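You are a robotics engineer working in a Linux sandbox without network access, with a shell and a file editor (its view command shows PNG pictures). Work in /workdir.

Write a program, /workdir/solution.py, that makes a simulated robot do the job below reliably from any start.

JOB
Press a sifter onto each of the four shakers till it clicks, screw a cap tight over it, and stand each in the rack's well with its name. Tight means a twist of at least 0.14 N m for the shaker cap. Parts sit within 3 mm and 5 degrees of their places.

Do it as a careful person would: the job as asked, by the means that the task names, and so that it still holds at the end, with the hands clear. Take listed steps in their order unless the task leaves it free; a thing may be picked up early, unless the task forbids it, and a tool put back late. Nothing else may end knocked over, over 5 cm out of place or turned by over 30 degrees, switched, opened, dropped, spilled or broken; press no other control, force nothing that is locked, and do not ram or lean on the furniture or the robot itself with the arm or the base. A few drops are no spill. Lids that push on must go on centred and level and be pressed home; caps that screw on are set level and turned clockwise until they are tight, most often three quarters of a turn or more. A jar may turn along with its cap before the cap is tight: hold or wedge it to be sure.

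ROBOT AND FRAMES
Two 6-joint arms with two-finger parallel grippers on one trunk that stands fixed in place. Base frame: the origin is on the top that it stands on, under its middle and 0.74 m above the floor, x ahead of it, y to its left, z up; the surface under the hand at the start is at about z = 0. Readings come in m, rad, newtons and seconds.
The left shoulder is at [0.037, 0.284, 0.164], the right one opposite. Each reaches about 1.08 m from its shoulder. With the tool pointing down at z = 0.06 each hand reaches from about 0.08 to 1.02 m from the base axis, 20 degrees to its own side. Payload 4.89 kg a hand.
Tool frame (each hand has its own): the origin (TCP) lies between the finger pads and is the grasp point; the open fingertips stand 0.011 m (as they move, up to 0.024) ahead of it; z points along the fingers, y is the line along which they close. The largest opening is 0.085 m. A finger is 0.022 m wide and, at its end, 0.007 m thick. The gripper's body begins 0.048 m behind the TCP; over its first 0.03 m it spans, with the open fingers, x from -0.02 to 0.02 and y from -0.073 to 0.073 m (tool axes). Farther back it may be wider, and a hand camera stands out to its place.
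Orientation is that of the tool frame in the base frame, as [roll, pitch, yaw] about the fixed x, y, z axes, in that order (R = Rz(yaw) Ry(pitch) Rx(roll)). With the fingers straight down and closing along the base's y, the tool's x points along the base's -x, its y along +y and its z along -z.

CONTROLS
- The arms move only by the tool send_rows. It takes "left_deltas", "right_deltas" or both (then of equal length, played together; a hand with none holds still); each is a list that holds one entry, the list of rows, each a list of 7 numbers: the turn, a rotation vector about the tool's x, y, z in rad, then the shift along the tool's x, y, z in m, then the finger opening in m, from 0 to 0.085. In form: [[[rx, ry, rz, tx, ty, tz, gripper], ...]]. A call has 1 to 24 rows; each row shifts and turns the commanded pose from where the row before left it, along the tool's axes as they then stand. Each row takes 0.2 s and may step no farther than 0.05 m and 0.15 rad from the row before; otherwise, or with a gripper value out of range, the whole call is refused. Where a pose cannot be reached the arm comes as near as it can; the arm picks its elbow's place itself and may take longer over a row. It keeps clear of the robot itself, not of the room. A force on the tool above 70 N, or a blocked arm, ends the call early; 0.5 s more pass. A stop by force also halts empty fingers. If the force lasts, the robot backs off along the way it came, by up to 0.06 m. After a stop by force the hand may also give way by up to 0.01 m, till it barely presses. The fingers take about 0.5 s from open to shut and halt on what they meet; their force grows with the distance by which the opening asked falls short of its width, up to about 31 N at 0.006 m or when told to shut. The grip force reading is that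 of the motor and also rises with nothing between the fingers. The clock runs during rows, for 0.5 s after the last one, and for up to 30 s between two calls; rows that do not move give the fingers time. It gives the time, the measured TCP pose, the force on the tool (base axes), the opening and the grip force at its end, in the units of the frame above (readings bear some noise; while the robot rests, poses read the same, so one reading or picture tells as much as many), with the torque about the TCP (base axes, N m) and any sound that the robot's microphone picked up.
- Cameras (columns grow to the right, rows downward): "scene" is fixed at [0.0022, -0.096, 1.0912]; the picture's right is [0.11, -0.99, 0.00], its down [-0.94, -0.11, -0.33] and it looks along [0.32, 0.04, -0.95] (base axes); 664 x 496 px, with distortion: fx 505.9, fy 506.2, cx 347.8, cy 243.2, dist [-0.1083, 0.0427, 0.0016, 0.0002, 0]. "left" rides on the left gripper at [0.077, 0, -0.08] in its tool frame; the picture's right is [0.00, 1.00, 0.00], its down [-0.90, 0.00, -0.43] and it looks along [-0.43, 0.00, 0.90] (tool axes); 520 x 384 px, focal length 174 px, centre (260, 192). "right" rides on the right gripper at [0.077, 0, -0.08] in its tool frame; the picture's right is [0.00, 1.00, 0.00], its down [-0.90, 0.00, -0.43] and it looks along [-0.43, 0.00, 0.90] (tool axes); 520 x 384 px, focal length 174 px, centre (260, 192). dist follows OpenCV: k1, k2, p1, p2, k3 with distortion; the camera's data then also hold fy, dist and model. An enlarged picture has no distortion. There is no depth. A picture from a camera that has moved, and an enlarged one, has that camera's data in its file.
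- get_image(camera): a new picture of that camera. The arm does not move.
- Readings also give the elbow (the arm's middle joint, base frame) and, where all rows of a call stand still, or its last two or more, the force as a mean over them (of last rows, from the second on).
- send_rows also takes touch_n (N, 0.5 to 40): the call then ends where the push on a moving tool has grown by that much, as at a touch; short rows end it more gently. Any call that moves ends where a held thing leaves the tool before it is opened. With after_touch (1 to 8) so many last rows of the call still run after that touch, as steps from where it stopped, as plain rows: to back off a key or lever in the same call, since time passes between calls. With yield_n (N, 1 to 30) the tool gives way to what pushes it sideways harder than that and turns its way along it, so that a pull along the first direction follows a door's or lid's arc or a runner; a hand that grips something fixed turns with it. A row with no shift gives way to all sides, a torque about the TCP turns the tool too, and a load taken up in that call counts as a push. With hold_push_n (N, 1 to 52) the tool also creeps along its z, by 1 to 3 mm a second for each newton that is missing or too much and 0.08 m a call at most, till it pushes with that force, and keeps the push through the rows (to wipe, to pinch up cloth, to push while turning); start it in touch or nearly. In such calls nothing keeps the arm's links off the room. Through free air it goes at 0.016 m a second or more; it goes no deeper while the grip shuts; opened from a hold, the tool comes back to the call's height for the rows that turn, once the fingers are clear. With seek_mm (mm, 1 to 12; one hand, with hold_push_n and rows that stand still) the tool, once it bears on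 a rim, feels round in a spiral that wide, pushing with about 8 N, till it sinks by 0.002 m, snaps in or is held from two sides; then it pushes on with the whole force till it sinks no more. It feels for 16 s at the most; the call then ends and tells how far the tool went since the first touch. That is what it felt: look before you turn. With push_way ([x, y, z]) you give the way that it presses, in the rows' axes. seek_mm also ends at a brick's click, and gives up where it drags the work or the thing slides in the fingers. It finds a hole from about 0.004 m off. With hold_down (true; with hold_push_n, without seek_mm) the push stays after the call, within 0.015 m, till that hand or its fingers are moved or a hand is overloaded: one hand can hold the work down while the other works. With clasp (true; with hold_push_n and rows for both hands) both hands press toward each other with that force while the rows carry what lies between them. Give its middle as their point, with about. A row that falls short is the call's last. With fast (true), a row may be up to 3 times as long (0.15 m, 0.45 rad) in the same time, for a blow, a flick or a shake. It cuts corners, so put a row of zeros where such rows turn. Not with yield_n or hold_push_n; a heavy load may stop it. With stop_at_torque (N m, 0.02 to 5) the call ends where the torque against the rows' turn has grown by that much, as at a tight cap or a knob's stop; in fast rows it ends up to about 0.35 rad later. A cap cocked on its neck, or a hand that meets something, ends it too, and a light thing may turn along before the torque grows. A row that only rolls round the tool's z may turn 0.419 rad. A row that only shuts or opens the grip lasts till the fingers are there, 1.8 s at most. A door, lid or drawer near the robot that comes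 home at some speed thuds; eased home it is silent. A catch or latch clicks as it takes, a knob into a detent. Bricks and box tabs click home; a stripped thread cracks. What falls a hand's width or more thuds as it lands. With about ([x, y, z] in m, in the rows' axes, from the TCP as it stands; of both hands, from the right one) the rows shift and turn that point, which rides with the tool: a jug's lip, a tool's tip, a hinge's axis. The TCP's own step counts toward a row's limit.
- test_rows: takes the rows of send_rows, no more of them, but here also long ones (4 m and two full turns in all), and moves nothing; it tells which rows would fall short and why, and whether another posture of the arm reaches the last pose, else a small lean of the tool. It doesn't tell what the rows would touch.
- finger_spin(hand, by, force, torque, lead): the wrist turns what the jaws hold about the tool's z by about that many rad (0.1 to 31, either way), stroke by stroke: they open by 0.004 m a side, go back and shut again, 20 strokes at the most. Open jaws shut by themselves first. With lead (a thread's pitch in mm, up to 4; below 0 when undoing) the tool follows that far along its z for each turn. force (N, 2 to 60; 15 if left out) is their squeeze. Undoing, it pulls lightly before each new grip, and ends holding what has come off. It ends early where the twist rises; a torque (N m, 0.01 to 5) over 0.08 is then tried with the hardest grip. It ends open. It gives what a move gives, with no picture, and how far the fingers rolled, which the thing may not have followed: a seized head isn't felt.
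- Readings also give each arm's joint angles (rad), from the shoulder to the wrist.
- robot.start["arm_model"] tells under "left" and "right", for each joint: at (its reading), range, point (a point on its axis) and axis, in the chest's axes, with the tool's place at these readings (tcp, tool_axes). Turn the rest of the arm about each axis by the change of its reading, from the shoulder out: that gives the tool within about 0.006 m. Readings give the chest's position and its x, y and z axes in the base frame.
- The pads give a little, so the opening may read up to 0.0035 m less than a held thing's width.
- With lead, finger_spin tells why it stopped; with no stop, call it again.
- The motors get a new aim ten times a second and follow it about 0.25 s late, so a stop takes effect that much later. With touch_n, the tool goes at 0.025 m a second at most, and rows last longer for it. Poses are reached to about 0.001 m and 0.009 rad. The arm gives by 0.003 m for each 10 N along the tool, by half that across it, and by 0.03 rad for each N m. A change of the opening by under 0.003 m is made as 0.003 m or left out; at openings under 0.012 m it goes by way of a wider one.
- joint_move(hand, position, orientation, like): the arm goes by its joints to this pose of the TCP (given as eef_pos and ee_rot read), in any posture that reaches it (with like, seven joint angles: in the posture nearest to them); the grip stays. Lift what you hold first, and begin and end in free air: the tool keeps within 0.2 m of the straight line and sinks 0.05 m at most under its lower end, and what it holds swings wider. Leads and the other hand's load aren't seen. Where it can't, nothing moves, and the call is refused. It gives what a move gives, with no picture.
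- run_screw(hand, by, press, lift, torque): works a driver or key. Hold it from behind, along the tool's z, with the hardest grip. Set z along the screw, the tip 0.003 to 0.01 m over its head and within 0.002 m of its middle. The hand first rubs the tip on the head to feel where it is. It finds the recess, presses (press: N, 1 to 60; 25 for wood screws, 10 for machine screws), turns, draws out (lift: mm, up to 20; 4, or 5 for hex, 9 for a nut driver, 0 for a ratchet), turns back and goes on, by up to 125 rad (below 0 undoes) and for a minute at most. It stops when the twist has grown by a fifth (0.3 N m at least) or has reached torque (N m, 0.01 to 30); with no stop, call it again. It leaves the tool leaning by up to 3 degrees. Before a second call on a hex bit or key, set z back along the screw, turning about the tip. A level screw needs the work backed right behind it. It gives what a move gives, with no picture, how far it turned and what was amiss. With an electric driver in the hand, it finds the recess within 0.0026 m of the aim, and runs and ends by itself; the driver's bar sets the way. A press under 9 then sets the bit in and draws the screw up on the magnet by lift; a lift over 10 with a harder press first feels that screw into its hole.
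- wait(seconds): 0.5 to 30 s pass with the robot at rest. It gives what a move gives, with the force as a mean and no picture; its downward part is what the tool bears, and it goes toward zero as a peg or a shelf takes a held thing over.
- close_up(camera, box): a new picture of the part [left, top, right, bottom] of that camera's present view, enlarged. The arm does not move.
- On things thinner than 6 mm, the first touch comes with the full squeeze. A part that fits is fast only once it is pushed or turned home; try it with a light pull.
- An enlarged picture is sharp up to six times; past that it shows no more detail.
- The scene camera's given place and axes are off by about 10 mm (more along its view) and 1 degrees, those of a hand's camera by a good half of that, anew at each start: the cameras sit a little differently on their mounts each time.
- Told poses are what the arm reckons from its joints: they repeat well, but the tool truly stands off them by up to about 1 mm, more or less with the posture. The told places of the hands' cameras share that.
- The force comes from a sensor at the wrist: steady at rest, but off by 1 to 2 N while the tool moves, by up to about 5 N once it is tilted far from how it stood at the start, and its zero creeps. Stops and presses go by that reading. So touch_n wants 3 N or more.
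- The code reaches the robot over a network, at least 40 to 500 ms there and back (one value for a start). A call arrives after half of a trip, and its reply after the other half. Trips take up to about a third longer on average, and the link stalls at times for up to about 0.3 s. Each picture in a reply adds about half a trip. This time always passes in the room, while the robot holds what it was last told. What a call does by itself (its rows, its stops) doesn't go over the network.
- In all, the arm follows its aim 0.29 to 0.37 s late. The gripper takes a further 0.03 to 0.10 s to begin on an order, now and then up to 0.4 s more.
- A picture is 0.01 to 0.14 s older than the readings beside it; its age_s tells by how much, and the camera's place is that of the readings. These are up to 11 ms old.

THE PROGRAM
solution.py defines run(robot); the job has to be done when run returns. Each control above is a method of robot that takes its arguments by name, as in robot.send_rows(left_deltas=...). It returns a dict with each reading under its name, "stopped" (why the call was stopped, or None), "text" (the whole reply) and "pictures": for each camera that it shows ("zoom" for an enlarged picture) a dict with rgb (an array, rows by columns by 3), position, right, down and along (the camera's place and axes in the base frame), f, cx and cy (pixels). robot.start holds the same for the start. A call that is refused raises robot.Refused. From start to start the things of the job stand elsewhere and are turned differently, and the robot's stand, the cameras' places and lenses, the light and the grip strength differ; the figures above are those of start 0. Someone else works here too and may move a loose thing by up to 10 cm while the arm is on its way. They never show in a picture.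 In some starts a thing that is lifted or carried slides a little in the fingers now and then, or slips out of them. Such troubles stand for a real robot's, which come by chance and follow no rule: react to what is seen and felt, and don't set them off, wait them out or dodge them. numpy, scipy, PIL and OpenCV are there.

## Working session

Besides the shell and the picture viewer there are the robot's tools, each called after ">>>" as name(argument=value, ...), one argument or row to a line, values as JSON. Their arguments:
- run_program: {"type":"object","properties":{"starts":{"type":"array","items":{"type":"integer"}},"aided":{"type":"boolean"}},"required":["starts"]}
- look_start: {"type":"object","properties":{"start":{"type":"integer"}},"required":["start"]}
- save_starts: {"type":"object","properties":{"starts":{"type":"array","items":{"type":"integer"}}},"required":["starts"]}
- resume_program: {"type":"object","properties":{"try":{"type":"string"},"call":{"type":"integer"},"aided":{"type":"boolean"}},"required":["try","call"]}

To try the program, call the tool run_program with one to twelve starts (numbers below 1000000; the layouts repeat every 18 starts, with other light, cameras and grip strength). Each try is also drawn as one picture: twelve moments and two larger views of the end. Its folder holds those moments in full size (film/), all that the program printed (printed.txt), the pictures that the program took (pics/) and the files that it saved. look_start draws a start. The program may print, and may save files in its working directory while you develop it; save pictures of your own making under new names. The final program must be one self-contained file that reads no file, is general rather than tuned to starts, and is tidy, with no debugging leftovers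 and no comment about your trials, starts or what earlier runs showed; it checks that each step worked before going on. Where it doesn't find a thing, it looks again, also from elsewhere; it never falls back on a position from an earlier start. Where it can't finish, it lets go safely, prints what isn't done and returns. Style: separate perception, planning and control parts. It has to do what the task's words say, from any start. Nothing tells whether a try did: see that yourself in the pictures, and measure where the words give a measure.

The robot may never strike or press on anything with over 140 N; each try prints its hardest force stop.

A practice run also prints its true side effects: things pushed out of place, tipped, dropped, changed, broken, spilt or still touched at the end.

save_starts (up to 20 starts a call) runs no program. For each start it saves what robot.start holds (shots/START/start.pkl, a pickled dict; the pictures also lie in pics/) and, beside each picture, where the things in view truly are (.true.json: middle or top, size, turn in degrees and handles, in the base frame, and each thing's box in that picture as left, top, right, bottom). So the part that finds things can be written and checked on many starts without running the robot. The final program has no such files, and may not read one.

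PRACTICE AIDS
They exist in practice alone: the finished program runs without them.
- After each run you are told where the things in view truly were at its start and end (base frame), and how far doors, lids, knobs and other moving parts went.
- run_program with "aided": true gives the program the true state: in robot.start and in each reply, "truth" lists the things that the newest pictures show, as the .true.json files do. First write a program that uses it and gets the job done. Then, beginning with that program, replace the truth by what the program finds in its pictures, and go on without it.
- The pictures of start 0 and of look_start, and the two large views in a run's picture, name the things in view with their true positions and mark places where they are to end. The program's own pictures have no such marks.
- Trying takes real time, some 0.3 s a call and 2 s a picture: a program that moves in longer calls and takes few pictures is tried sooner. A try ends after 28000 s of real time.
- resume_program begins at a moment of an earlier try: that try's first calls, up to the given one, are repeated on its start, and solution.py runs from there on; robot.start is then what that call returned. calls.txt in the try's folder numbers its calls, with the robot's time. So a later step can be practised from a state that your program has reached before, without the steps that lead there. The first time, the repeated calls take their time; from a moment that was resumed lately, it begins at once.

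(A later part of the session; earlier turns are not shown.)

```bash
cd /workdir && wc -l dev/p*.py && cat dev/p0_head.py dev/p1_model.py
```

```text
   21 dev/p0_head.py
  324 dev/p1_model.py
  151 dev/p2a_view.py
  144 dev/p2b_edges.py
  270 dev/p2c_find.py
  184 dev/p3_plan.py
  193 dev/p3b_choose.py
  108 dev/p4_control.py
 1395 total
"""Assemble the shaker set: sifter on, cap screwed tight, shaker into its well.

Parts of the program:
  model       sizes of the things, arm kinematics and body shapes
  perception  finding and measuring things with the hand cameras
  planning    collision checks, grasps, free spots and paths
  control     moves, grips and touches of the two arms
  job         the steps of the job, each with its check
"""
import functools
import itertools
import math
from dataclasses import dataclass, field, replace

import cv2
import numpy as np
from scipy import ndimage
from scipy.optimize import least_squares
from scipy.sparse.csgraph import dijkstra
from scipy.spatial.transform import Rotation


# ============================================================================
# Model
# ============================================================================

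SIDES = ("left", "right")
UP = np.array([0.0, 0.0, 1.0])
FULL_OPEN = 0.085
BOARD = 0.010
CORNER = 0.012
RADIUS = {"shaker": 0.022, "sifter": 0.019, "cap": 0.0225}
HEIGHT = {"shaker": 0.080, "sifter": 0.010, "cap": 0.023}
RISE = {"sifter": 0.002, "cap": 0.0035}
RACK = np.array([0.092, 0.264, 0.028])
WELLS = np.array([(0.010, y, RACK[2]) for y in (0.096, 0.032, -0.032, -0.096)])
WELL_FLOOR = 0.006
LEAFLET_LEAN = 0.47
CAMERA = np.array([0.077, 0.0, -0.08])


def unit(v):
    v = np.asarray(v, float)
    return v / np.linalg.norm(v, axis=-1, keepdims=True)


def turn(vector):
    return Rotation.from_rotvec(vector).as_matrix()


def turn_vector(matrix):
    return Rotation.from_matrix(matrix).as_rotvec()


def heading(angle):
    return np.array([math.cos(angle), math.sin(angle), 0.0])


def angle_between(a, b):
    return math.acos(np.clip(unit(a) @ unit(b), -1, 1))


def across(axis):
    """Two unit vectors at right angles to the axis; the first is level."""
    first = np.cross(UP, axis)
    first = unit(first) if np.linalg.norm(first) > 1e-6 else np.array([0.0, 1.0, 0.0])
    return first, np.cross(axis, first)


def frame(rotation=np.eye(3), position=(0, 0, 0)):
    pose = np.eye(4)
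    pose[:3, :3], pose[:3, 3] = rotation, position
    return pose


def tool_axes(along, closing):
    return np.column_stack([np.cross(closing, along), closing, along])


def aligning(a, b):
    """The least turn that takes direction a to direction b."""
    return Rotation.align_vectors([b], [a])[0].as_matrix()


def pointing_down(yaw):
    return turn(UP * yaw) @ np.diag([-1.0, 1.0, -1.0])


def shifted(pose, shift):
    return frame(pose[:3, :3], pose[:3, 3] + shift)


def apply(pose, points):
    return np.asarray(points) @ pose[:3, :3].T + pose[:3, 3]


def between(start, end, step=0.01, step_turn=0.05):
    """Poses along the straight way from start to end, the start left out."""
    spin = turn_vector(start[:3, :3].T @ end[:3, :3])
    shift = end[:3, 3] - start[:3, 3]
    count = max(1, math.ceil(np.linalg.norm(shift) / step), math.ceil(np.linalg.norm(spin) / step_turn))
    share = np.arange(1, count + 1)[:, None] / count
    poses = np.tile(np.eye(4), (count, 1, 1))
    poses[:, :3, :3] = start[:3, :3] @ turn(share * spin)
    poses[:, :3, 3] = start[:3, 3] + share * shift
    return poses


def fingertip(gap):
    """How far the fingertips stand ahead of the TCP at an opening."""
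    return float(np.interp(gap, [0, 0.02, 0.04, 0.06, 0.075, 0.085],
                           [0.0245, 0.0242, 0.0223, 0.0186, 0.0145, 0.011]))


@dataclass(eq=False)
class Part:
    """A shaker, sifter or cap: a cylinder whose axis points from foot to top."""

    kind: str
    centre: np.ndarray
    axis: np.ndarray
    name: str = ""
    fitted: list = field(default_factory=list)

    @property
    def radius(self):
        return RADIUS["cap" if "cap" in self.fitted else self.kind]

    @property
    def height(self):
        return HEIGHT[self.kind]

    @property
    def foot(self):
        return self.centre - self.axis * self.height / 2

    @property
    def top(self):
        return self.foot + self.axis * (self.height + sum(RISE[kind] for kind in self.fitted))

    @property
    def tilt(self):
        return math.acos(min(1.0, abs(self.axis[2])))

    @property
    def lying(self):
        return self.tilt > 1

    @property
    def label(self):
        return f"{self.name} {self.kind}".strip()

    @property
    def pose(self):
        return frame(np.column_stack([*across(self.axis), self.axis]), self.foot)

    def placed(self, pose):
        """The same part with its foot and axis as in the pose."""
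        return Part(self.kind, apply(pose, UP * self.height / 2), pose[:3, 2], self.name, self.fitted)

    def moved(self, pose):
        return Part(self.kind, apply(pose, self.centre), pose[:3, :3] @ self.axis, self.name, self.fitted)

    def spheres(self):
        """Spheres that roughly fill the part: rings at its two ends and a core."""
        ball = min(0.007, self.height / 2)
        first, second = across(self.axis)
        ring = np.array([math.cos(a) * first + math.sin(a) * second for a in np.arange(8) * math.pi / 4])
        levels = np.linspace(self.foot + ball * self.axis, self.top - ball * self.axis,
                             4 if self.kind == "shaker" else 2)
        centres = (levels[:, None] + (self.radius - ball) * ring).reshape(-1, 3)
        return np.column_stack([centres, np.full(len(centres), ball)])


@dataclass(eq=False)
class Box:
    """A block that stands on the xy plane of its pose."""

    pose: np.ndarray
    size: np.ndarray

    def overhang(self, points):
        local = (points - self.pose[:3, 3]) @ self.pose[:3, :3]
        return np.abs(local - UP * self.size[2] / 2) - self.size / 2

    def distance(self, points):
        over = self.overhang(points)
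        return np.linalg.norm(np.maximum(over, 0), axis=-1) + np.minimum(over.max(-1), 0)

    def outside(self, points):
        """How far points lie outside the block's ground plan with its round corners; negative inside."""
        over = self.overhang(points)[..., :2] + CORNER
        return np.linalg.norm(np.maximum(over, 0), axis=-1) + np.minimum(over.max(-1), 0) - CORNER

    def corners(self, margin=0.0):
        signs = np.array(list(itertools.product((-1, 1), repeat=3)))
        return apply(self.pose, signs * (self.size / 2 + margin) + UP * self.size[2] / 2)


def leaflet_box(foot, width=0.42):
    """The leaning leaflet and the room behind it, from the pose of the middle of its lower edge."""
    return Box(foot @ frame(turn([0, LEAFLET_LEAN, 0])) @ frame(position=(0.06, 0, 0)), np.array([0.12, width, 0.298]))


@dataclass
class World:
    """What is known of the table. Walls may stand at its far and left edges."""

    parts: list = field(default_factory=list)
    boards: list = field(default_factory=list)
    leaflet: list = field(default_factory=lambda: [leaflet_box(frame(position=(x, 0, 0)), 0.76) for x in (0.45, 0.53)])
    rack: Box = None
    wells: tuple = ()
    near: float = -0.05
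    far: float = 0.67
    left: float = 0.55
    right: float = -0.55

    def on_table(self, points, margin=0.0):
        x, y = points[..., 0], points[..., 1]
        return (x > self.near + margin) & (x < self.far - margin) & (y > self.right + margin) & (y < self.left - margin)

    def off_boards(self, points):
        return np.min([board.outside(points) for board in self.boards] + [np.ones(points.shape[:-1])], 0)

    def ground(self, points):
        return BOARD * (self.off_boards(points) < 0)

    def shaker(self, name):
        return next((part for part in self.parts if part.name == name), None)

    def replace(self, old, new):
        self.parts = [part for part in self.parts if part is not old] + ([new] if new else [])

    def well(self, name):
        return apply(self.rack.pose, WELLS[self.wells.index(name)])


POLE = np.array([[[0, 0, 0.0], [0, 0, 0.035]], [[-0.09, 0, 0.092], [0.062, 0, 0.092]],
                 [[0, 0, 0.1], [-0.19, 0, 1.05]]])
POLE_RADII = np.array([0.052, 0.028, 0.02])


def hand_spheres(gap):
    """Spheres (x, y, z, radius) that cover the hand, in the tool frame."""
    tip, half = fingertip(gap), gap / 2
    knuckle = (0.052 + 0.14 * gap, -0.062 - 0.22 * gap)
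    spheres = [(0, 0, -0.072, 0.026), (0, 0, -0.115, 0.040), (0, 0, -0.15, 0.040),
               (0.081, 0, -0.098, 0.021), (0.053, 0, -0.113, 0.012), (-0.040, 0, -0.100, 0.026)]
    for side in (-1, 1):
        spheres.append((0, side * 0.022, -0.082, 0.025))
        for x in (-0.0075, 0, 0.0075):
            spheres.append((x, side * (half + 0.0035), tip - 0.0035, 0.0036))
        for x in (-0.005, 0.005):
            spheres += [(x, side * (half + 0.007), tip - back, 0.007) for back in (0.013, 0.025, 0.037)]
        wrist = np.array([half + 0.021, tip - 0.051])
        for share, x in itertools.product((0, 0.5, 1), (-0.006, 0.006)):
            y, z = wrist + share * (np.array(knuckle) - wrist)
            spheres.append((x, side * y, z, 0.013))
    return np.array(spheres)


class Kinematics:
    """One six-joint arm with its elbow up. The left arm mirrors the right one."""

    LINK_RADII = np.array([0.076, 0.062, 0.060, 0.052, 0.058, 0.040, 0.041, 0.041, 0.041])

    def __init__(self, side, model, chest):
        real = [0, 1, 3, 4, 5, 6]
        points = np.array(model["point"])[real] + chest
        lift_axis = np.array(model["axis"][1])
        self.mirror = np.array([1.0, -1.0 if side == "left" else 1.0, 1.0])
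        self.base = points[0]
        self.limits = np.array(model["range"])[real]
        sideways = np.abs((points - self.base) @ lift_axis)
        self.shoulder_offset, self.elbow_offset, self.wrist_offset = sideways[[1, 2, 4]]
        flat = points - np.outer((points - self.base) @ lift_axis, lift_axis)
        self.upper, self.fore = np.linalg.norm(np.diff(flat[1:4], axis=0), axis=1)
        self.wrist = abs((points[5] - points[4]) @ model["axis"][5])
        self.hand = abs((model["tcp"] + chest - points[4]) @ model["axis"][6])

    @staticmethod
    def _plane(swing):
        zero = np.zeros_like(swing)
        return (np.stack([np.cos(swing), np.sin(swing), zero], -1),
                np.stack([-np.sin(swing), np.cos(swing), zero], -1))

    @staticmethod
    def _wrist_axes(ahead, aside, pitch, bend):
        pitch, bend = pitch[:, None], bend[:, None]
        outward = np.cos(pitch) * ahead - np.sin(pitch) * UP
        under = -np.sin(pitch) * ahead - np.cos(pitch) * UP
        return (-outward, np.sin(bend) * aside - np.cos(bend) * under,
                np.sin(bend) * under + np.cos(bend) * aside)

    def forward(self, joints):
        """Tool poses and the end points of the link capsules for rows of joint angles."""
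        q = np.atleast_2d(joints)
        ahead, aside = self._plane(q[:, 0])
        x, y, z = self._wrist_axes(ahead, aside, q[:, 1] + q[:, 2] - q[:, 3], q[:, 4])
        lift, bent, roll = q[:, 1:2], q[:, 1:2] + q[:, 2:3], q[:, 5:6]
        upper = np.sin(lift) * ahead + np.cos(lift) * UP
        elbow = self.upper * upper
        wrist = elbow + self.fore * (np.sin(bent) * ahead + np.cos(bent) * UP)
        shoulder, inner = self.shoulder_offset * aside, self.elbow_offset * aside
        bend = wrist + self.wrist_offset * aside
        centre = bend - self.wrist * x
        floor = np.zeros_like(ahead) - self.base[2] * UP
        links = [(floor, floor + 0.02 * UP), (floor + 0.06 * UP, 0.02 * UP + 0 * floor),
                 (0.04 * aside, shoulder + 0.02 * aside), (shoulder, shoulder + elbow),
                 (elbow + inner + 0.02 * aside, elbow + shoulder + 0.01 * aside),
                 (elbow + inner, wrist + inner), (wrist - 0.015 * aside, bend),
                 (bend + 0.02 * x, centre), (centre - 0.02 * z, centre + 0.07 * z)]
        poses = np.tile(np.eye(4), (len(q), 1, 1))
        axes = np.stack([np.cos(roll) * x + np.sin(roll) * y, np.cos(roll) * y - np.sin(roll) * x, z], -1)
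        poses[:, :3, :3] = axes * np.outer(self.mirror, self.mirror)
        poses[:, :3, 3] = (centre + self.hand * z) * self.mirror + self.base
        return poses, np.array(links).transpose(2, 0, 1, 3) * self.mirror + self.base

    def inverse(self, poses):
        """Joint angles for tool poses; NaN where out of reach or near a singular posture."""
        poses = np.reshape(poses, (-1, 4, 4))
        axes = poses[:, :3, :3] * np.outer(self.mirror, self.mirror)
        tool_x, tool_z = axes[:, :, 0], axes[:, :, 2]
        centre = (poses[:, :3, 3] - self.base) * self.mirror - self.hand * tool_z
        radius = np.hypot(centre[:, 0], centre[:, 1])
        with np.errstate(invalid="ignore", divide="ignore"):
            swing = np.arctan2(centre[:, 1], centre[:, 0]) - np.arcsin(self.wrist_offset / radius)
            ahead, aside = self._plane(swing)
            bend = np.arccos(np.sum(tool_z * aside, 1))
            pitch = np.arctan2(-np.sum(tool_z * ahead, 1), -tool_z[:, 2])
            x, y, _ = self._wrist_axes(ahead, aside, pitch, bend)
            roll = np.arctan2(np.sum(tool_x * y, 1), np.sum(tool_x * x, 1))
            out = np.sum(centre * ahead, 1) - self.wrist * np.cos(pitch)
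            rise = centre[:, 2] + self.wrist * np.sin(pitch)
            elbow = np.arccos((out ** 2 + rise ** 2 - self.upper ** 2 - self.fore ** 2)
                              / (2 * self.upper * self.fore))
            lift = np.arctan2(out, rise) - np.arctan2(self.fore * np.sin(elbow),
                                                     self.upper + self.fore * np.cos(elbow))
            q = np.stack([swing, lift, elbow, lift + elbow - pitch, bend, roll], 1)
            good = (np.all((q > self.limits[:, 0] + 0.04) & (q < self.limits[:, 1] - 0.04), 1)
                    & (elbow > 0.35) & (np.sin(bend) > 0.3) & (radius > self.wrist_offset + 0.04))
        q[~good] = np.nan
        return q
```

```bash
cd /workdir && cat dev/p2a_view.py dev/p2b_edges.py
```

```text
# ============================================================================
# Perception
# ============================================================================

# Surfaces as log brightness, red over green and blue over green, relative to the table's wood: mean and spread.
TINTS = {
    "wood": ((0, 0, 0), (1.0, 0.06, 0.08)),
    "board": ((0.1, -0.30, 0.09), (1.0, 0.07, 0.08)),
    "well": ((-0.55, -0.02, 0.09), (0.45, 0.10, 0.12)),
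    "white": ((0.45, -0.19, 0.22), (0.5, 0.07, 0.11)),
    "dark": ((-0.6, -0.18, 0.25), (0.6, 0.09, 0.12)),
    "blue": ((-0.1, -0.43, 0.56), (1.0, 0.17, 0.20)),
    "purple": ((-0.1, -0.01, 0.64), (1.0, 0.12, 0.24)),
    "red": ((-0.2, 0.54, 0.12), (1.0, 0.38, 0.14)),
    "brown": ((-0.25, 0.12, -0.17), (0.6, 0.07, 0.10)),
    "cream": ((0.1, -0.11, 0), (0.7, 0.07, 0.08)),
    "grey": ((-0.3, -0.12, 0.15), (0.5, 0.08, 0.09)),
}
# Label and filling of each shaker; the rack's tags have the labels' colours.
COLOURS = {"salt": ("blue", "white"), "pepper": ("brown", "grey"),
           "garlic": ("purple", "cream"), "cayenne": ("red", "red")}


@dataclass
class Camera:
    """A hand camera: how it sits off its told place, and how the table's wood looks to it."""

    error: np.ndarray = field(default_factory=lambda: np.zeros(6))
    wood: np.ndarray = None


def nudge(change):
    return frame(turn(change[3:]), change[:3])


def sample(image, pixels):
    flat = pixels.reshape(-1, pixels.shape[-2], 2).astype(np.float32)
    values = cv2.remap(image, flat, None, cv2.INTER_LINEAR, borderMode=cv2.BORDER_REPLICATE)
    return values.reshape(pixels.shape[:-1] + image.shape[2:])


def tone_of(rgb):
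    level = np.log(rgb + 6)
    return np.stack([level.mean(-1), level[..., 0] - level[..., 1], level[..., 2] - level[..., 1]], -1)


def likeness(tone, tint, loose=1.0):
    """How well tones match a tint, from 0 to 1."""
    if tint == "holes":
        return tone[..., 3]
    if tint == "tag":
        return np.max([likeness(tone, label) for label in ("blue", "purple", "red")], 0)
    mean, spread = np.float32(TINTS[tint])
    return 1 / (1 + np.sum(np.square((tone[..., :3] - mean) / (spread * loose)), -1) ** 3)


class View:
    """One picture of a hand camera. Its masks have one cell for 4 by 4 pixels."""

    def __init__(self, picture, camera, body):
        self.camera = camera
        self.told = frame(np.column_stack([picture[key] for key in ("right", "down", "along")]), picture["position"])
        self.focal, self.middle = picture["f"], np.array([picture["cx"], picture["cy"]]) - 0.5
        self.rgb = picture["rgb"].astype(np.float32)
        self.size = np.array(self.rgb.shape[1::-1])
        self.cells = np.stack(np.meshgrid(*(np.arange(1.5, size, 4) for size in self.size)), -1)
        self.body = body
        self.unmask()

    def unmask(self):
        """Hide only what the robot covers."""
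        self.robot = self.hidden = self.covered(self.body)

    @property
    def pose(self):
        return self.told @ nudge(self.camera.error)

    @property
    def eye(self):
        return self.pose[:3, 3]

    def tone(self):
        """Tones with the colour cast and the shadows taken out; the fourth channel marks small holes in white."""
        rgb = cv2.GaussianBlur(self.rgb, (0, 0), 0.8)
        tone = tone_of(rgb) - self.camera.wood
        sunlit_wood = (rgb[..., 0] > 250) & (rgb[..., 2] < rgb[..., 1] - 30)
        tone[sunlit_wood] = tone[sunlit_wood] * [1, 0, 0]
        coarse = sample(tone, self.cells)
        light, known = np.zeros_like(coarse), np.zeros_like(coarse)
        for tint in ("wood", "board"):
            ground = (likeness(coarse, tint, 1.8) > 0.5) & ~self.robot
            light[ground], known[ground] = coarse[ground] - TINTS[tint][0], 1
        blur = 0.025 * self.focal / self.eye[2] / 4
        light, known = (ndimage.gaussian_filter(layer, (blur, blur, 0)) for layer in (light, known))
        tone -= cv2.resize(light / (known + 0.04), tuple(self.size))
        width = 2 * round(0.0045 * self.focal / self.eye[2]) + 1
        sharp = tone_of(self.rgb)[..., 0]
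        closed = cv2.morphologyEx(sharp, cv2.MORPH_CLOSE, cv2.getStructuringElement(cv2.MORPH_ELLIPSE, (width, width)))
        pits = np.clip((closed - sharp - 0.08) / 0.15, 0, 1) * likeness(cv2.blur(tone, (width, width)), "white", 1.2)
        return np.dstack([tone, np.clip(cv2.blur(pits, (width, width)) * 12, 0, 1)]).astype(np.float32)

    def project(self, points):
        pose = self.pose
        local = (points - pose[:3, 3]) @ pose[:3, :3]
        return self.focal * local[..., :2] / np.maximum(local[..., 2:], 1e-3) + self.middle

    def rays(self, pixels):
        flat = (pixels - self.middle) / self.focal
        return unit(np.concatenate([flat, np.ones_like(flat[..., :1])], -1)) @ self.pose[:3, :3].T

    def at_height(self, pixels, height):
        rays = self.rays(pixels)
        return self.eye + rays * (height - self.eye[2]) / np.minimum(rays[..., 2:], -1e-3)

    def covered(self, spheres):
        offset = spheres[:, :3] - self.eye
        distance = np.linalg.norm(offset, axis=1)
        apart = distance > spheres[:, 3] + 0.004
        edge = np.sqrt(1 - (spheres[apart, 3] / distance[apart]) ** 2)
        return (self.rays(self.cells) @ unit(offset[apart]).T > edge).any(-1)

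    def hide(self, corners):
        """Mask out a convex thing, given by points round it."""
        pose = self.pose
        corners = np.linspace(corners[:, None], corners[None], 9).reshape(-1, 3)
        corners = corners[(corners - pose[:3, 3]) @ pose[:3, 2] > 0.02]
        if len(corners) > 2:
            hull = cv2.convexHull(np.rint((self.project(corners) - 1.5) / 4).astype(np.int32))
            self.hidden = cv2.fillConvexPoly(self.hidden.astype(np.uint8), hull, 1) > 0

    def shows(self, pixels, mask=None):
        inside = np.all((pixels > 1) & (pixels < self.size - 2), -1)
        cells = (np.clip(pixels, 0, self.size - 1) // 4).astype(int)
        return inside & ~(self.hidden if mask is None else mask)[cells[..., 1], cells[..., 0]]


def wood_tone(views):
    """The commonest warm tone on the table."""
    tones = []
    for view in views:
        ground = view.at_height(view.cells, 0)
        middle = (np.abs(ground[..., 0] - 0.25) < 0.25) & (np.abs(ground[..., 1]) < 0.5) & ~view.robot
        tones.append(tone_of(sample(view.rgb, view.cells))[middle])
    tones = np.vstack(tones)
    warmth = tones[:, 1] - tones[:, 2]
    wood = np.median(tones[warmth > np.median(warmth)], 0)
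    for _ in range(3):
        wood = np.median(tones[likeness(tones - wood, "wood") > 0.3], 0)
    return wood


def ring(radius, height, count, centre=(0, 0)):
    """Points on a level circle and their tangents, anticlockwise."""
    angle = (np.arange(count) + 0.5) * 2 * math.pi / count
    points = np.column_stack([centre[0] + radius * np.cos(angle), centre[1] + radius * np.sin(angle),
                              np.full(count, height)])
    return np.hstack([points, np.column_stack([-np.sin(angle), np.cos(angle), np.zeros(count)])])


def stroke(start, end, count):
    """Points on a straight line and their tangents."""
    points = np.linspace(start, end, 2 * count + 1)[1::2]
    return np.hstack([points, np.tile(unit(np.subtract(end, start)), (count, 1))])


def rectangle(centre, half, height, count):
    corners = [(centre[0] + x * half[0], centre[1] + y * half[1], height)
               for x, y in ((1, 1), (-1, 1), (-1, -1), (1, -1))]
    return np.vstack([stroke(a, b, count) for a, b in zip(corners, corners[1:] + corners[:1])])


@dataclass
class Shape:
    """How a thing looks, in its own frame, whose origin is the middle of its foot.

    edges: points with tangents on the lines that show in pictures.
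    walls: (low, high, radius) of round walls, whose outline depends on the eye's place.
    solid: (height, radius) corners of the body that hides its own far side.
    printed: like edges, but on a round wall and of use only where that faces the eye.
    """

    edges: np.ndarray
    walls: tuple = ()
    solid: tuple = ()
    printed: np.ndarray = None

    def outline(self, eye):
        lines = [self.edges]
        if self.printed is not None:
            points = self.printed[:, :3]
            lines.append(self.printed[np.sum(unit(points * [1, 1, 0]) * unit(eye - points), 1) > 0.2])
        for low, high, radius in self.walls:
            if np.hypot(*eye[:2]) > 2 * radius:
                for side in (-1, 1):
                    foot = radius * heading(math.atan2(eye[1], eye[0]) + side * math.acos(radius / np.hypot(*eye[:2])))
                    lines.append(stroke(foot + low * UP, foot + high * UP, math.ceil((high - low) / 0.003)))
        lines = np.vstack(lines)
        return lines[self.in_sight(lines[:, :3], eye)]

    def in_sight(self, points, eye):
        if not self.solid:
            return np.ones(points.shape[:-1], bool)
        way = points[..., None, :] + unit(eye - points)[..., None, :] * np.geomspace(0.002, 0.08, 12)[:, None]
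        body = np.interp(way[..., 2], *zip(*self.solid), left=0, right=0)
        return np.all(np.hypot(way[..., 0], way[..., 1]) > body - 0.0002, -1)


def rings(*circles):
    return np.vstack([ring(radius, height, 48) for radius, height in circles])


LABEL = rings((0.022, 0.0205), (0.022, 0.0502), (0.022, 0.0517))
BODY = ((0, 0.022), (0.055, 0.022), (0.061, 0.0185))
HOLES = [np.zeros(3)] + [0.0095 * heading(k * math.pi / 3) for k in range(6)]
TAGS = WELLS - [0.0415, 0, 0]
SHAPES = {
    "shaker": Shape(rings((0.022, 0.0547), (0.0196, 0.064), (0.0168, 0.080), (0.0168, 0.080), (0.0143, 0.080)),
                    ((0.021, 0.054, 0.022), (0.071, 0.079, 0.0168)),
                    (*BODY, (0.068, 0.0185), (0.069, 0.016), (0.0799, 0.016)), LABEL),
    "shaker sifter": Shape(np.vstack([rings((0.022, 0.0547), (0.019, 0.082))]
                                     + [ring(0.0018, 0.082, 8, hole) for hole in HOLES]),
                           ((0.021, 0.054, 0.022),), (*BODY, (0.0819, 0.019)), LABEL),
    "shaker cap": Shape(rings((0.022, 0.0855), (0.022, 0.0855), (0.0225, 0.0625)),
                        ((0.021, 0.054, 0.022), (0.064, 0.084, 0.0225)), (*BODY, (0.0625, 0.022), (0.0854, 0.022)), LABEL),
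    "sifter": Shape(np.vstack([rings((0.019, 0), (0.019, 0.010))] + [ring(0.0018, 0.010, 8, hole) for hole in HOLES]),
                    (), ((0, 0.019), (0.0099, 0.019))),
    "cap": Shape(np.vstack([ring(0.022, 0.023, 96), ring(0.0225, 0, 36)]), ((0.002, 0.021, 0.0225),),
                 ((0, 0.022), (0.0229, 0.022))),
    "rack": Shape(np.vstack([ring(0.0238, RACK[2], 40, well) for well in WELLS]
                            + [rectangle(tag, (0.0107, 0.0272), RACK[2], 10) for tag in TAGS])),
    "board": Shape(rectangle((0, 0), (0.125, 0.15), BOARD, 30)),
}


def displaced(pose, change):
    """The pose shifted, and turned about its own origin, along the base axes."""
    return frame(turn(change[3:]) @ pose[:3, :3], pose[:3, 3] + change[:3])


def edge_profiles(shape, pose, view, offsets):
    """Edge strength across each visible point of the outline, and how the pose moves that point across it."""
    lens = view.pose
    lines = shape.outline(apply(np.linalg.inv(pose), lens[:3, 3]))
    points = apply(pose, lines[:, :3])
    pixels = view.project(points)
    along = view.project(points + 1e-4 * lines[:, 3:] @ pose[:3, :3].T) - pixels
    keep = view.shows(pixels, view.robot) & (np.linalg.norm(along, axis=1) > 1e-6)
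    if not keep.any():
        return np.empty((0, len(offsets))), np.empty((0, 6))
    points, pixels, along = points[keep], pixels[keep], unit(along[keep])
    normal = along[:, ::-1] * [1, -1]
    scale = view.focal / ((points - lens[:3, 3]) @ lens[:3, 2])[:, None]
    half = np.maximum((offsets[1] - offsets[0]) * scale, 0.9)
    spots = [pixels[:, None] + normal[:, None] * (offsets * scale + side * half)[..., None] for side in (-1, 1)]
    one, two = (np.mean([sample(view.rgb, spot + aside * along[:, None]) for aside in (-1.3, 0, 1.3)], 0)
                for spot in spots)
    contrast = np.linalg.norm(two - one, axis=-1) / (np.linalg.norm(two + one, axis=-1) + 80)
    pull = np.column_stack([normal, -np.sum(normal * (pixels - view.middle), 1) / view.focal]) @ lens[:3, :3].T
    return contrast / (contrast + 0.10), np.hstack([pull, np.cross(points - pose[:3, 3], pull)])


def leeway(shift, rise=0.0, tilt=0.0, spin=0.0):
    """The ways in which a pose may be off, as rows of likely size."""
    return np.diag([shift, shift, rise, tilt, tilt, spin])


def fit(shape, pose, views, ways, reach=0.004):
    """Move a pose till the shape's edges lie on those in the pictures; gives it and the edges' strength.

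    The first two of the ways are searched all over, as far as reach.
    """
    total = np.zeros(len(ways))
    for width in [None, *np.geomspace(max(reach / 4, 0.0006), 0.0003, 5)]:
        offsets = np.linspace(-1, 1, 41) * (1.5 * reach if width is None else 3.5 * width)
        strength, motion = map(np.vstack, zip(*(edge_profiles(shape, pose, view, offsets) for view in views)))
        if len(strength) < 15:
            return pose, 0.0
        motion, step = motion @ ways.T, np.zeros(len(ways))
        if width is None:
            grid = np.stack(np.meshgrid(*[np.linspace(-reach, reach, 25)] * 2), -1).reshape(-1, 2)
            grid /= np.linalg.norm(ways[:2, :3], axis=1)
            cells = np.rint((grid @ motion[:, :2].T - offsets[0]) / (offsets[1] - offsets[0])).astype(int)
            step[:2] = grid[strength[np.arange(len(strength)), np.clip(cells, 0, 40)].sum(1).argmax()]
        else:
            for _ in range(8):
                belief = strength ** 3 * np.exp(-0.5 * ((offsets - (motion @ step)[:, None]) / width) ** 2)
                mass = belief.sum(1) + 1e-9
                weight = mass / (mass + 0.3) / (4 * width) ** 2
                step = np.linalg.solve(motion.T * weight @ motion + np.eye(len(ways)),
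                                       motion.T * weight @ (belief @ offsets / mass) - total)
        total += step
        pose = displaced(pose, step @ ways)
    return pose, float(strength[:, 18:23].max(1).mean())
```

```bash
cd /workdir && cat dev/p2c_find.py
```

```text
def patch(points, normal=UP):
    points = np.asarray(points)[:, :3]
    return np.hstack([points, np.broadcast_to(normal, points.shape)])


def band(radius, *heights):
    points = np.vstack([ring(radius, height, 12) for height in heights])
    return patch(points, unit(points[:, :3] * [1, 1, 0]))


def disc(height, *radii, centre=(0, 0)):
    return patch(np.vstack([ring(radius, height, 8, centre) for radius in radii]))


def looks_of(part):
    """The patches of a part's surface, each with its tint and its weight."""
    if part.kind == "sifter":
        return [(disc(0.010, 0.004, 0.009), "holes", 1), (disc(0.010, 0.0135, 0.017), "white", 1)]
    if part.kind == "cap":
        return [(disc(0.023, 0.007, 0.014, 0.020), "dark", 1)]
    label, filling = COLOURS[part.name]
    neck = (band(0.0225, 0.068, 0.080), "dark", 0.3) if "cap" in part.fitted else (band(0.018, 0.065, 0.076), "white", 1)
    return [(band(0.021, 0.007, 0.017), filling, 0.5), (band(0.022, 0.024, 0.030, 0.047), label, 1), neck]


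TAG_PATCHES = [patch(rectangle(tag, (0.008, 0.024), RACK[2], 2)) for tag in TAGS]
RACK_LOOKS = [(np.vstack(TAG_PATCHES), "tag", 1),
              (np.vstack([disc(RACK[2], 0.017, centre=well) for well in WELLS]), "well", 1)]
BOARD_LOOKS = [(patch(rectangle((0, 0), (0.117, 0.142), BOARD, 8)), "board", 1),
               (patch(rectangle((0, 0), (0.137, 0.162), 0, 8)), "wood", 1)]
PANEL = turn([0, LEAFLET_LEAN, 0])
LEAFLET_LOOKS = [(patch(np.vstack([stroke((0, -0.205, 0.005), (0, 0.205, 0.005), 16)]
                                  + [stroke((0, y, 0), (0, y, 0.12), 6) for y in (-0.205, 0.205)])[:, :3] @ PANEL.T),
                  "white", 1),
                 (patch(np.vstack([stroke((-0.008, -0.205, 0), (-0.008, 0.205, 0), 16)]
                                  + [stroke((0, y, 0), (0.04, y, 0), 4) for y in (-0.235, 0.235)])), "wood", 0.5)]


def match(looks, poses, views):
    """For each pose, how well the pictures show the patches' tints there (0 to 1)."""
    result = np.zeros(len(poses))
    for surface, tint, importance in looks:
        points = np.einsum("nij,pj->npi", poses[:, :3, :3], surface[:, :3]) + poses[:, None, :3, 3]
        normals = np.einsum("nij,pj->npi", poses[:, :3, :3], surface[:, 3:])
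        hits, seen = np.zeros(len(poses)), np.full(len(poses), 0.01 * len(surface))
        for view in views:
            if view.shows(view.project(points[::23])).any():
                pixels = view.project(points)
                weight = np.maximum(np.sum(normals * unit(view.eye - points), -1) - 0.15, 0) * view.shows(pixels)
                hits += np.sum(weight * likeness(sample(view.tone, pixels), tint), 1)
                seen += weight.sum(1)
        result += importance * np.log(hits / seen + 0.02)
    return np.exp(result / sum(importance for _, _, importance in looks))


def scatter(poses, shift, steps, spins=(0,)):
    """Copies of poses, shifted over a level grid and turned about the vertical."""
    line = np.linspace(-shift, shift, steps)
    shifts = np.array(list(itertools.product(line, line, [0])))
    spun = np.array([frame(turn(UP * spin) @ pose[:3, :3], pose[:3, 3]) for pose in poses for spin in spins])
    result = np.repeat(spun, len(shifts), 0)
    result[:, :3, 3] += np.tile(shifts, (len(spun), 1))
    return result


def best_match(looks, poses, views, step, spin=0.0):
    """The best of the poses, improved on two finer grids, and its match."""
    for _ in range(3):
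        scores = match(looks, poses, views)
        best = poses[scores.argmax()]
        poses = scatter([best], step * 0.7, 5, (-spin / 2, 0, spin / 2) if spin else (0,))
        step, spin = step / 2, spin / 2
    return best, scores.max()


def blobs(views, world, tint, height, area, apart=0.025, most=12):
    """Places at a height above the table where patches of a tint show, the largest first."""
    found = []
    for view in views:
        ground = view.at_height(view.cells, height)
        mask = (likeness(sample(view.tone, view.cells), tint) > 0.5) & ~view.hidden & world.on_table(ground, -0.03)
        labels, count = ndimage.label(mask, np.ones((3, 3)))
        cell = (4 * (view.eye[2] - height) / view.focal) ** 2
        for index in np.flatnonzero(np.bincount(labels.ravel(), minlength=1)[1:] * cell > area) + 1:
            found.append((np.sum(labels == index) * cell, np.median(ground[labels == index], 0) * [1, 1, 0]))
    places = []
    for _, place in sorted(found, key=lambda blob: -blob[0]):
        if all(np.linalg.norm(place - other) > apart for other in places):
            places.append(place)
    return places[:most]


def find_leaflet(views):
    starts = [frame(position=(x, y, 0)) for x in np.arange(0.38, 0.62, 0.008) for y in np.arange(-0.26, 0.26, 0.02)]
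    pose, score = best_match(LEAFLET_LOOKS, scatter(starts, 0, 1, np.linspace(-0.12, 0.12, 7)), views, 0.015, 0.04)
    return leaflet_box(pose) if score > 0.3 else None


def regions(views, tints, area):
    """The connected stretches of the table's plane that show the tints, each as its points, largest first."""
    points = np.stack(np.meshgrid(np.arange(-0.2, 0.9, 0.005), np.arange(-0.9, 0.9, 0.005), [0]), -1)[:, :, 0]
    hits, seen = np.zeros(points.shape[:2]), np.zeros(points.shape[:2])
    for view in views:
        pixels = view.project(points)
        tone, shown = sample(view.tone, pixels), view.shows(pixels)
        hits += shown * np.max([likeness(tone, tint) for tint in tints], 0)
        seen += shown
    labels, count = ndimage.label(ndimage.binary_opening(hits > 0.3 * seen + 0.1, iterations=2))
    stretches = [points[labels == index + 1] for index in range(count)]
    return sorted((stretch for stretch in stretches if len(stretch) * 0.005 ** 2 > area), key=len, reverse=True)


def find_table(views):
    """The near, far, right and left edges of the table's top, or None."""
    for top in regions(views, ("wood", "board"), 0.3):
        return (*np.percentile(top[:, 0], [0.3, 99.8]), *np.percentile(top[:, 1], [0.2, 99.8]))
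    return None


def find_boards(views):
    boards = []
    for stretch in regions(views, ("board",), 0.015):
        starts = scatter([frame(position=stretch.mean(0))], 0.075, 11, np.arange(18) * math.pi / 18)
        pose, score = best_match(BOARD_LOOKS, starts, views, 0.015, math.pi / 18)
        if score > 0.45 and all(board.outside(pose[:3, 3]) > 0 for board in boards):
            pose, _ = fit(SHAPES["board"], pose, views, leeway(0.005, spin=0.03), 0.008)
            boards.append(Box(pose, np.array([0.25, 0.30, BOARD])))
    return boards


def find_rack(views, world):
    """The rack's pose or None. Once its wells have names, it is known by its tags alone."""
    looks = [(tag, COLOURS[name][0], 1) for tag, name in zip(TAG_PATCHES, world.wells) if name != "pepper"] or RACK_LOOKS
    starts = [frame(turn(UP * yaw), place - turn(UP * yaw) @ (tag * [1, 1, 0]))
              for place in blobs(views, world, "tag", RACK[2], 0.0002, most=10)
              for tag in TAGS for yaw in np.arange(48) * math.pi / 24]
    if not starts:
        return None
    pose, score = best_match(looks, np.array(starts), views, 0.015, math.pi / 24)
    return pose if score > 0.25 else None


def name_wells(views, rack):
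    shown = {name: [match([(tag, label, 1)], rack[None], views)[0] for tag in TAG_PATCHES]
             for name, (label, _) in COLOURS.items()}
    return max(itertools.permutations(COLOURS), key=lambda names: sum(shown[name][k] for k, name in enumerate(names)))


def calibrate(camera, views, rack):
    """Correct a camera's place from views of the rack; gives the rack's pose and the misfit that remains."""
    marks = np.vstack([WELLS, TAGS])

    def misfits(change):
        camera.error = change[:6]
        points = apply(displaced(rack, np.array([change[6], change[7], 0, 0, 0, change[8]])), marks)
        return np.concatenate([((view.project(points) - pixels) / view.focal * view.eye[2])[shown].ravel()
                               for view, pixels, shown in sightings])

    for reach, ways in ((0.016, leeway(0.01, 0.008, 0.015, 0.05)), (0.003, leeway(0.002, 0.002, 0.005, 0.01))):
        sightings = []
        for view in views:
            pose, strength = fit(SHAPES["rack"], rack, [view], ways, reach)
            pixels = view.project(apply(pose, marks))
            if strength > 0.15 and view.shows(pixels).sum() >= 4:
                sightings.append((view, pixels, view.shows(pixels)))
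        if len(sightings) < 4:
            return rack, math.inf
        change = least_squares(lambda change: np.append(misfits(change) / 0.0004, change[:6] / ([0.01] * 3 + [0.02] * 3)),
                               np.append(camera.error, [0, 0, 0]), loss="soft_l1", x_scale=0.01).x
        misfit = np.percentile(np.abs(misfits(change)), 75)
        rack = displaced(rack, np.array([change[6], change[7], 0, 0, 0, change[8]]))
    return rack, misfit


def hide_part(views, part):
    corners = np.vstack([ring(part.radius + 0.003, height, 12)[:, :3]
                         for height in (0, np.linalg.norm(part.top - part.foot) + 0.001)])
    for view in views:
        view.hide(apply(part.pose, corners))


def set_down(part, axis, ground, eye):
    """The part turned to an axis and moved along the line of sight till it touches the ground."""
    height = ground + part.height / 2 * abs(axis[2]) + part.radius * math.hypot(*axis[:2])
    centre = part.centre + (eye - part.centre) * (height - part.centre[2]) / (eye[2] - part.centre[2])
    return Part(part.kind, centre, axis, part.name, part.fitted)


def fit_part(part, poses, views, ways, reach):
    """The best fit of a part from any of the poses, and its edges' strength."""
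    shape = SHAPES[" ".join([part.kind, *part.fitted[-1:]])]
    spins = np.arange(3) * math.pi / 9 if "sifter" in (part.kind, *part.fitted[-1:]) else (0,)
    results = []
    for pose, spin in itertools.product(poses, spins):
        all_ways = np.vstack([ways, [0, 0, 0, *(0.3 * pose[:3, 2])]])
        results.append(fit(shape, pose @ frame(turn(UP * spin)), views, all_ways, reach))
    pose, strength = max(results, key=lambda result: result[1])
    return part.placed(pose), strength


def measure(part, views, world, reach=0.008):
    """A part's exact pose and the strength of its edges: level on table or board, or leaning on a board's edge."""
    views = [view for view in views if view.shows(view.project(part.centre), view.robot)]
    if not views:
        return part, 0.0
    eye = views[0].eye if len(views) == 1 else part.centre + UP
    edge = world.off_boards(part.centre)
    near_edge = abs(edge) < part.radius + 0.012
    axis = unit(part.axis * [1, 1, 0]) if part.lying else UP * np.sign(part.axis[2])
    ways = leeway(0.004, 0.001, 0.02, 0.1) if part.lying else leeway(0.004)
    results = []
    for ground in (0, BOARD) if near_edge else (world.ground(part.centre),):
        level, strength = fit_part(part, [set_down(part, axis, ground, eye).pose], views, ways, reach)
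        clear = world.off_boards(level.centre)
        stable = clear < 0.003 if ground else clear > part.radius - 0.003
        results.append((level, strength * (1 if stable else 0.8)))
    if near_edge and not part.lying:
        away = unit([world.off_boards(part.centre + step) - edge for step in np.eye(3) * 1e-4])
        starts = [set_down(part, axis * math.cos(tilt) + axis[2] * away * math.sin(tilt), 0, eye).pose
                  for tilt in (0.26, 0.42)]
        leaning, strength = fit_part(part, starts, views, leeway(0.004, 0.002, 0.08), reach)
        if leaning.tilt > 0.15 and -0.008 < world.off_boards(leaning.centre) < part.radius + 0.008:
            results.append((set_down(leaning, leaning.axis, 0, eye), 0.95 * strength))
    return max(results, key=lambda result: result[1])


def measure_held(part, view, tool, reach=0.006):
    """The pose of a held part in the tool frame. It can slide along the pads and swing between them."""
    x, y, z = tool[:3, :3].T
    none = np.zeros(3)
    ways = np.array([[*0.003 * x, *none], [*0.002 * z, *none], [*0.0007 * y, *none],
                     [*none, *0.06 * y], [*none, *0.008 * x], [*none, *0.008 * z]])
    found, strength = fit_part(part, [part.moved(tool).pose], [view], ways, reach)
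    return found.moved(np.linalg.inv(tool)), strength


def find_shaker(views, world, shaker):
    """Where a shaker with a given name and fittings stands or lies, and how well it matches."""
    looks, results = looks_of(shaker), [(None, 0.0)]
    for place in blobs(views, world, COLOURS[shaker.name][0], 0.04, 0.00004, most=5):
        ground = UP * world.ground(place)
        standing = scatter([frame(position=place + ground)], 0.036, 13)
        standing[:, 2, 3] = world.ground(standing[:, :3, 3])
        results.append(best_match(looks, standing, views, 0.006))
        lying = [Part("shaker", place + ground + UP * shaker.radius, heading(yaw)).pose
                 for yaw in np.arange(24) * math.pi / 12]
        results.append(best_match(looks, scatter(lying, 0.016, 5), views, 0.008, math.pi / 12))
    pose, score = max(results, key=lambda result: result[1])
    return (shaker.placed(pose) if score else None), score


def find_discs(views, world, kind):
    """The sifters or the caps in the pictures, the clearest first."""
    model, found = Part(kind, np.zeros(3), UP), []
    tint, area = ("holes", 0.00008) if kind == "sifter" else ("dark", 0.0003)
    for _ in range(2):
        results = []
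        for place in blobs(views, world, tint, model.height + BOARD / 2, area, apart=0.015):
            starts = scatter([frame(position=place)], 0.025, 11)
            starts[:, 2, 3] = world.ground(starts[:, :3, 3])
            results.append(best_match(looks_of(model), starts, views, 0.005))
        for pose, score in sorted(results, key=lambda result: -result[1]):
            part = model.placed(pose)
            if (score > 0.4 and world.on_table(part.centre) and world.leaflet[0].distance(part.centre) > 0.005
                    and all(np.linalg.norm(part.centre - other.centre) > 0.03 for other, _ in found)):
                found.append((part, score))
                hide_part(views, part)
    return found
```

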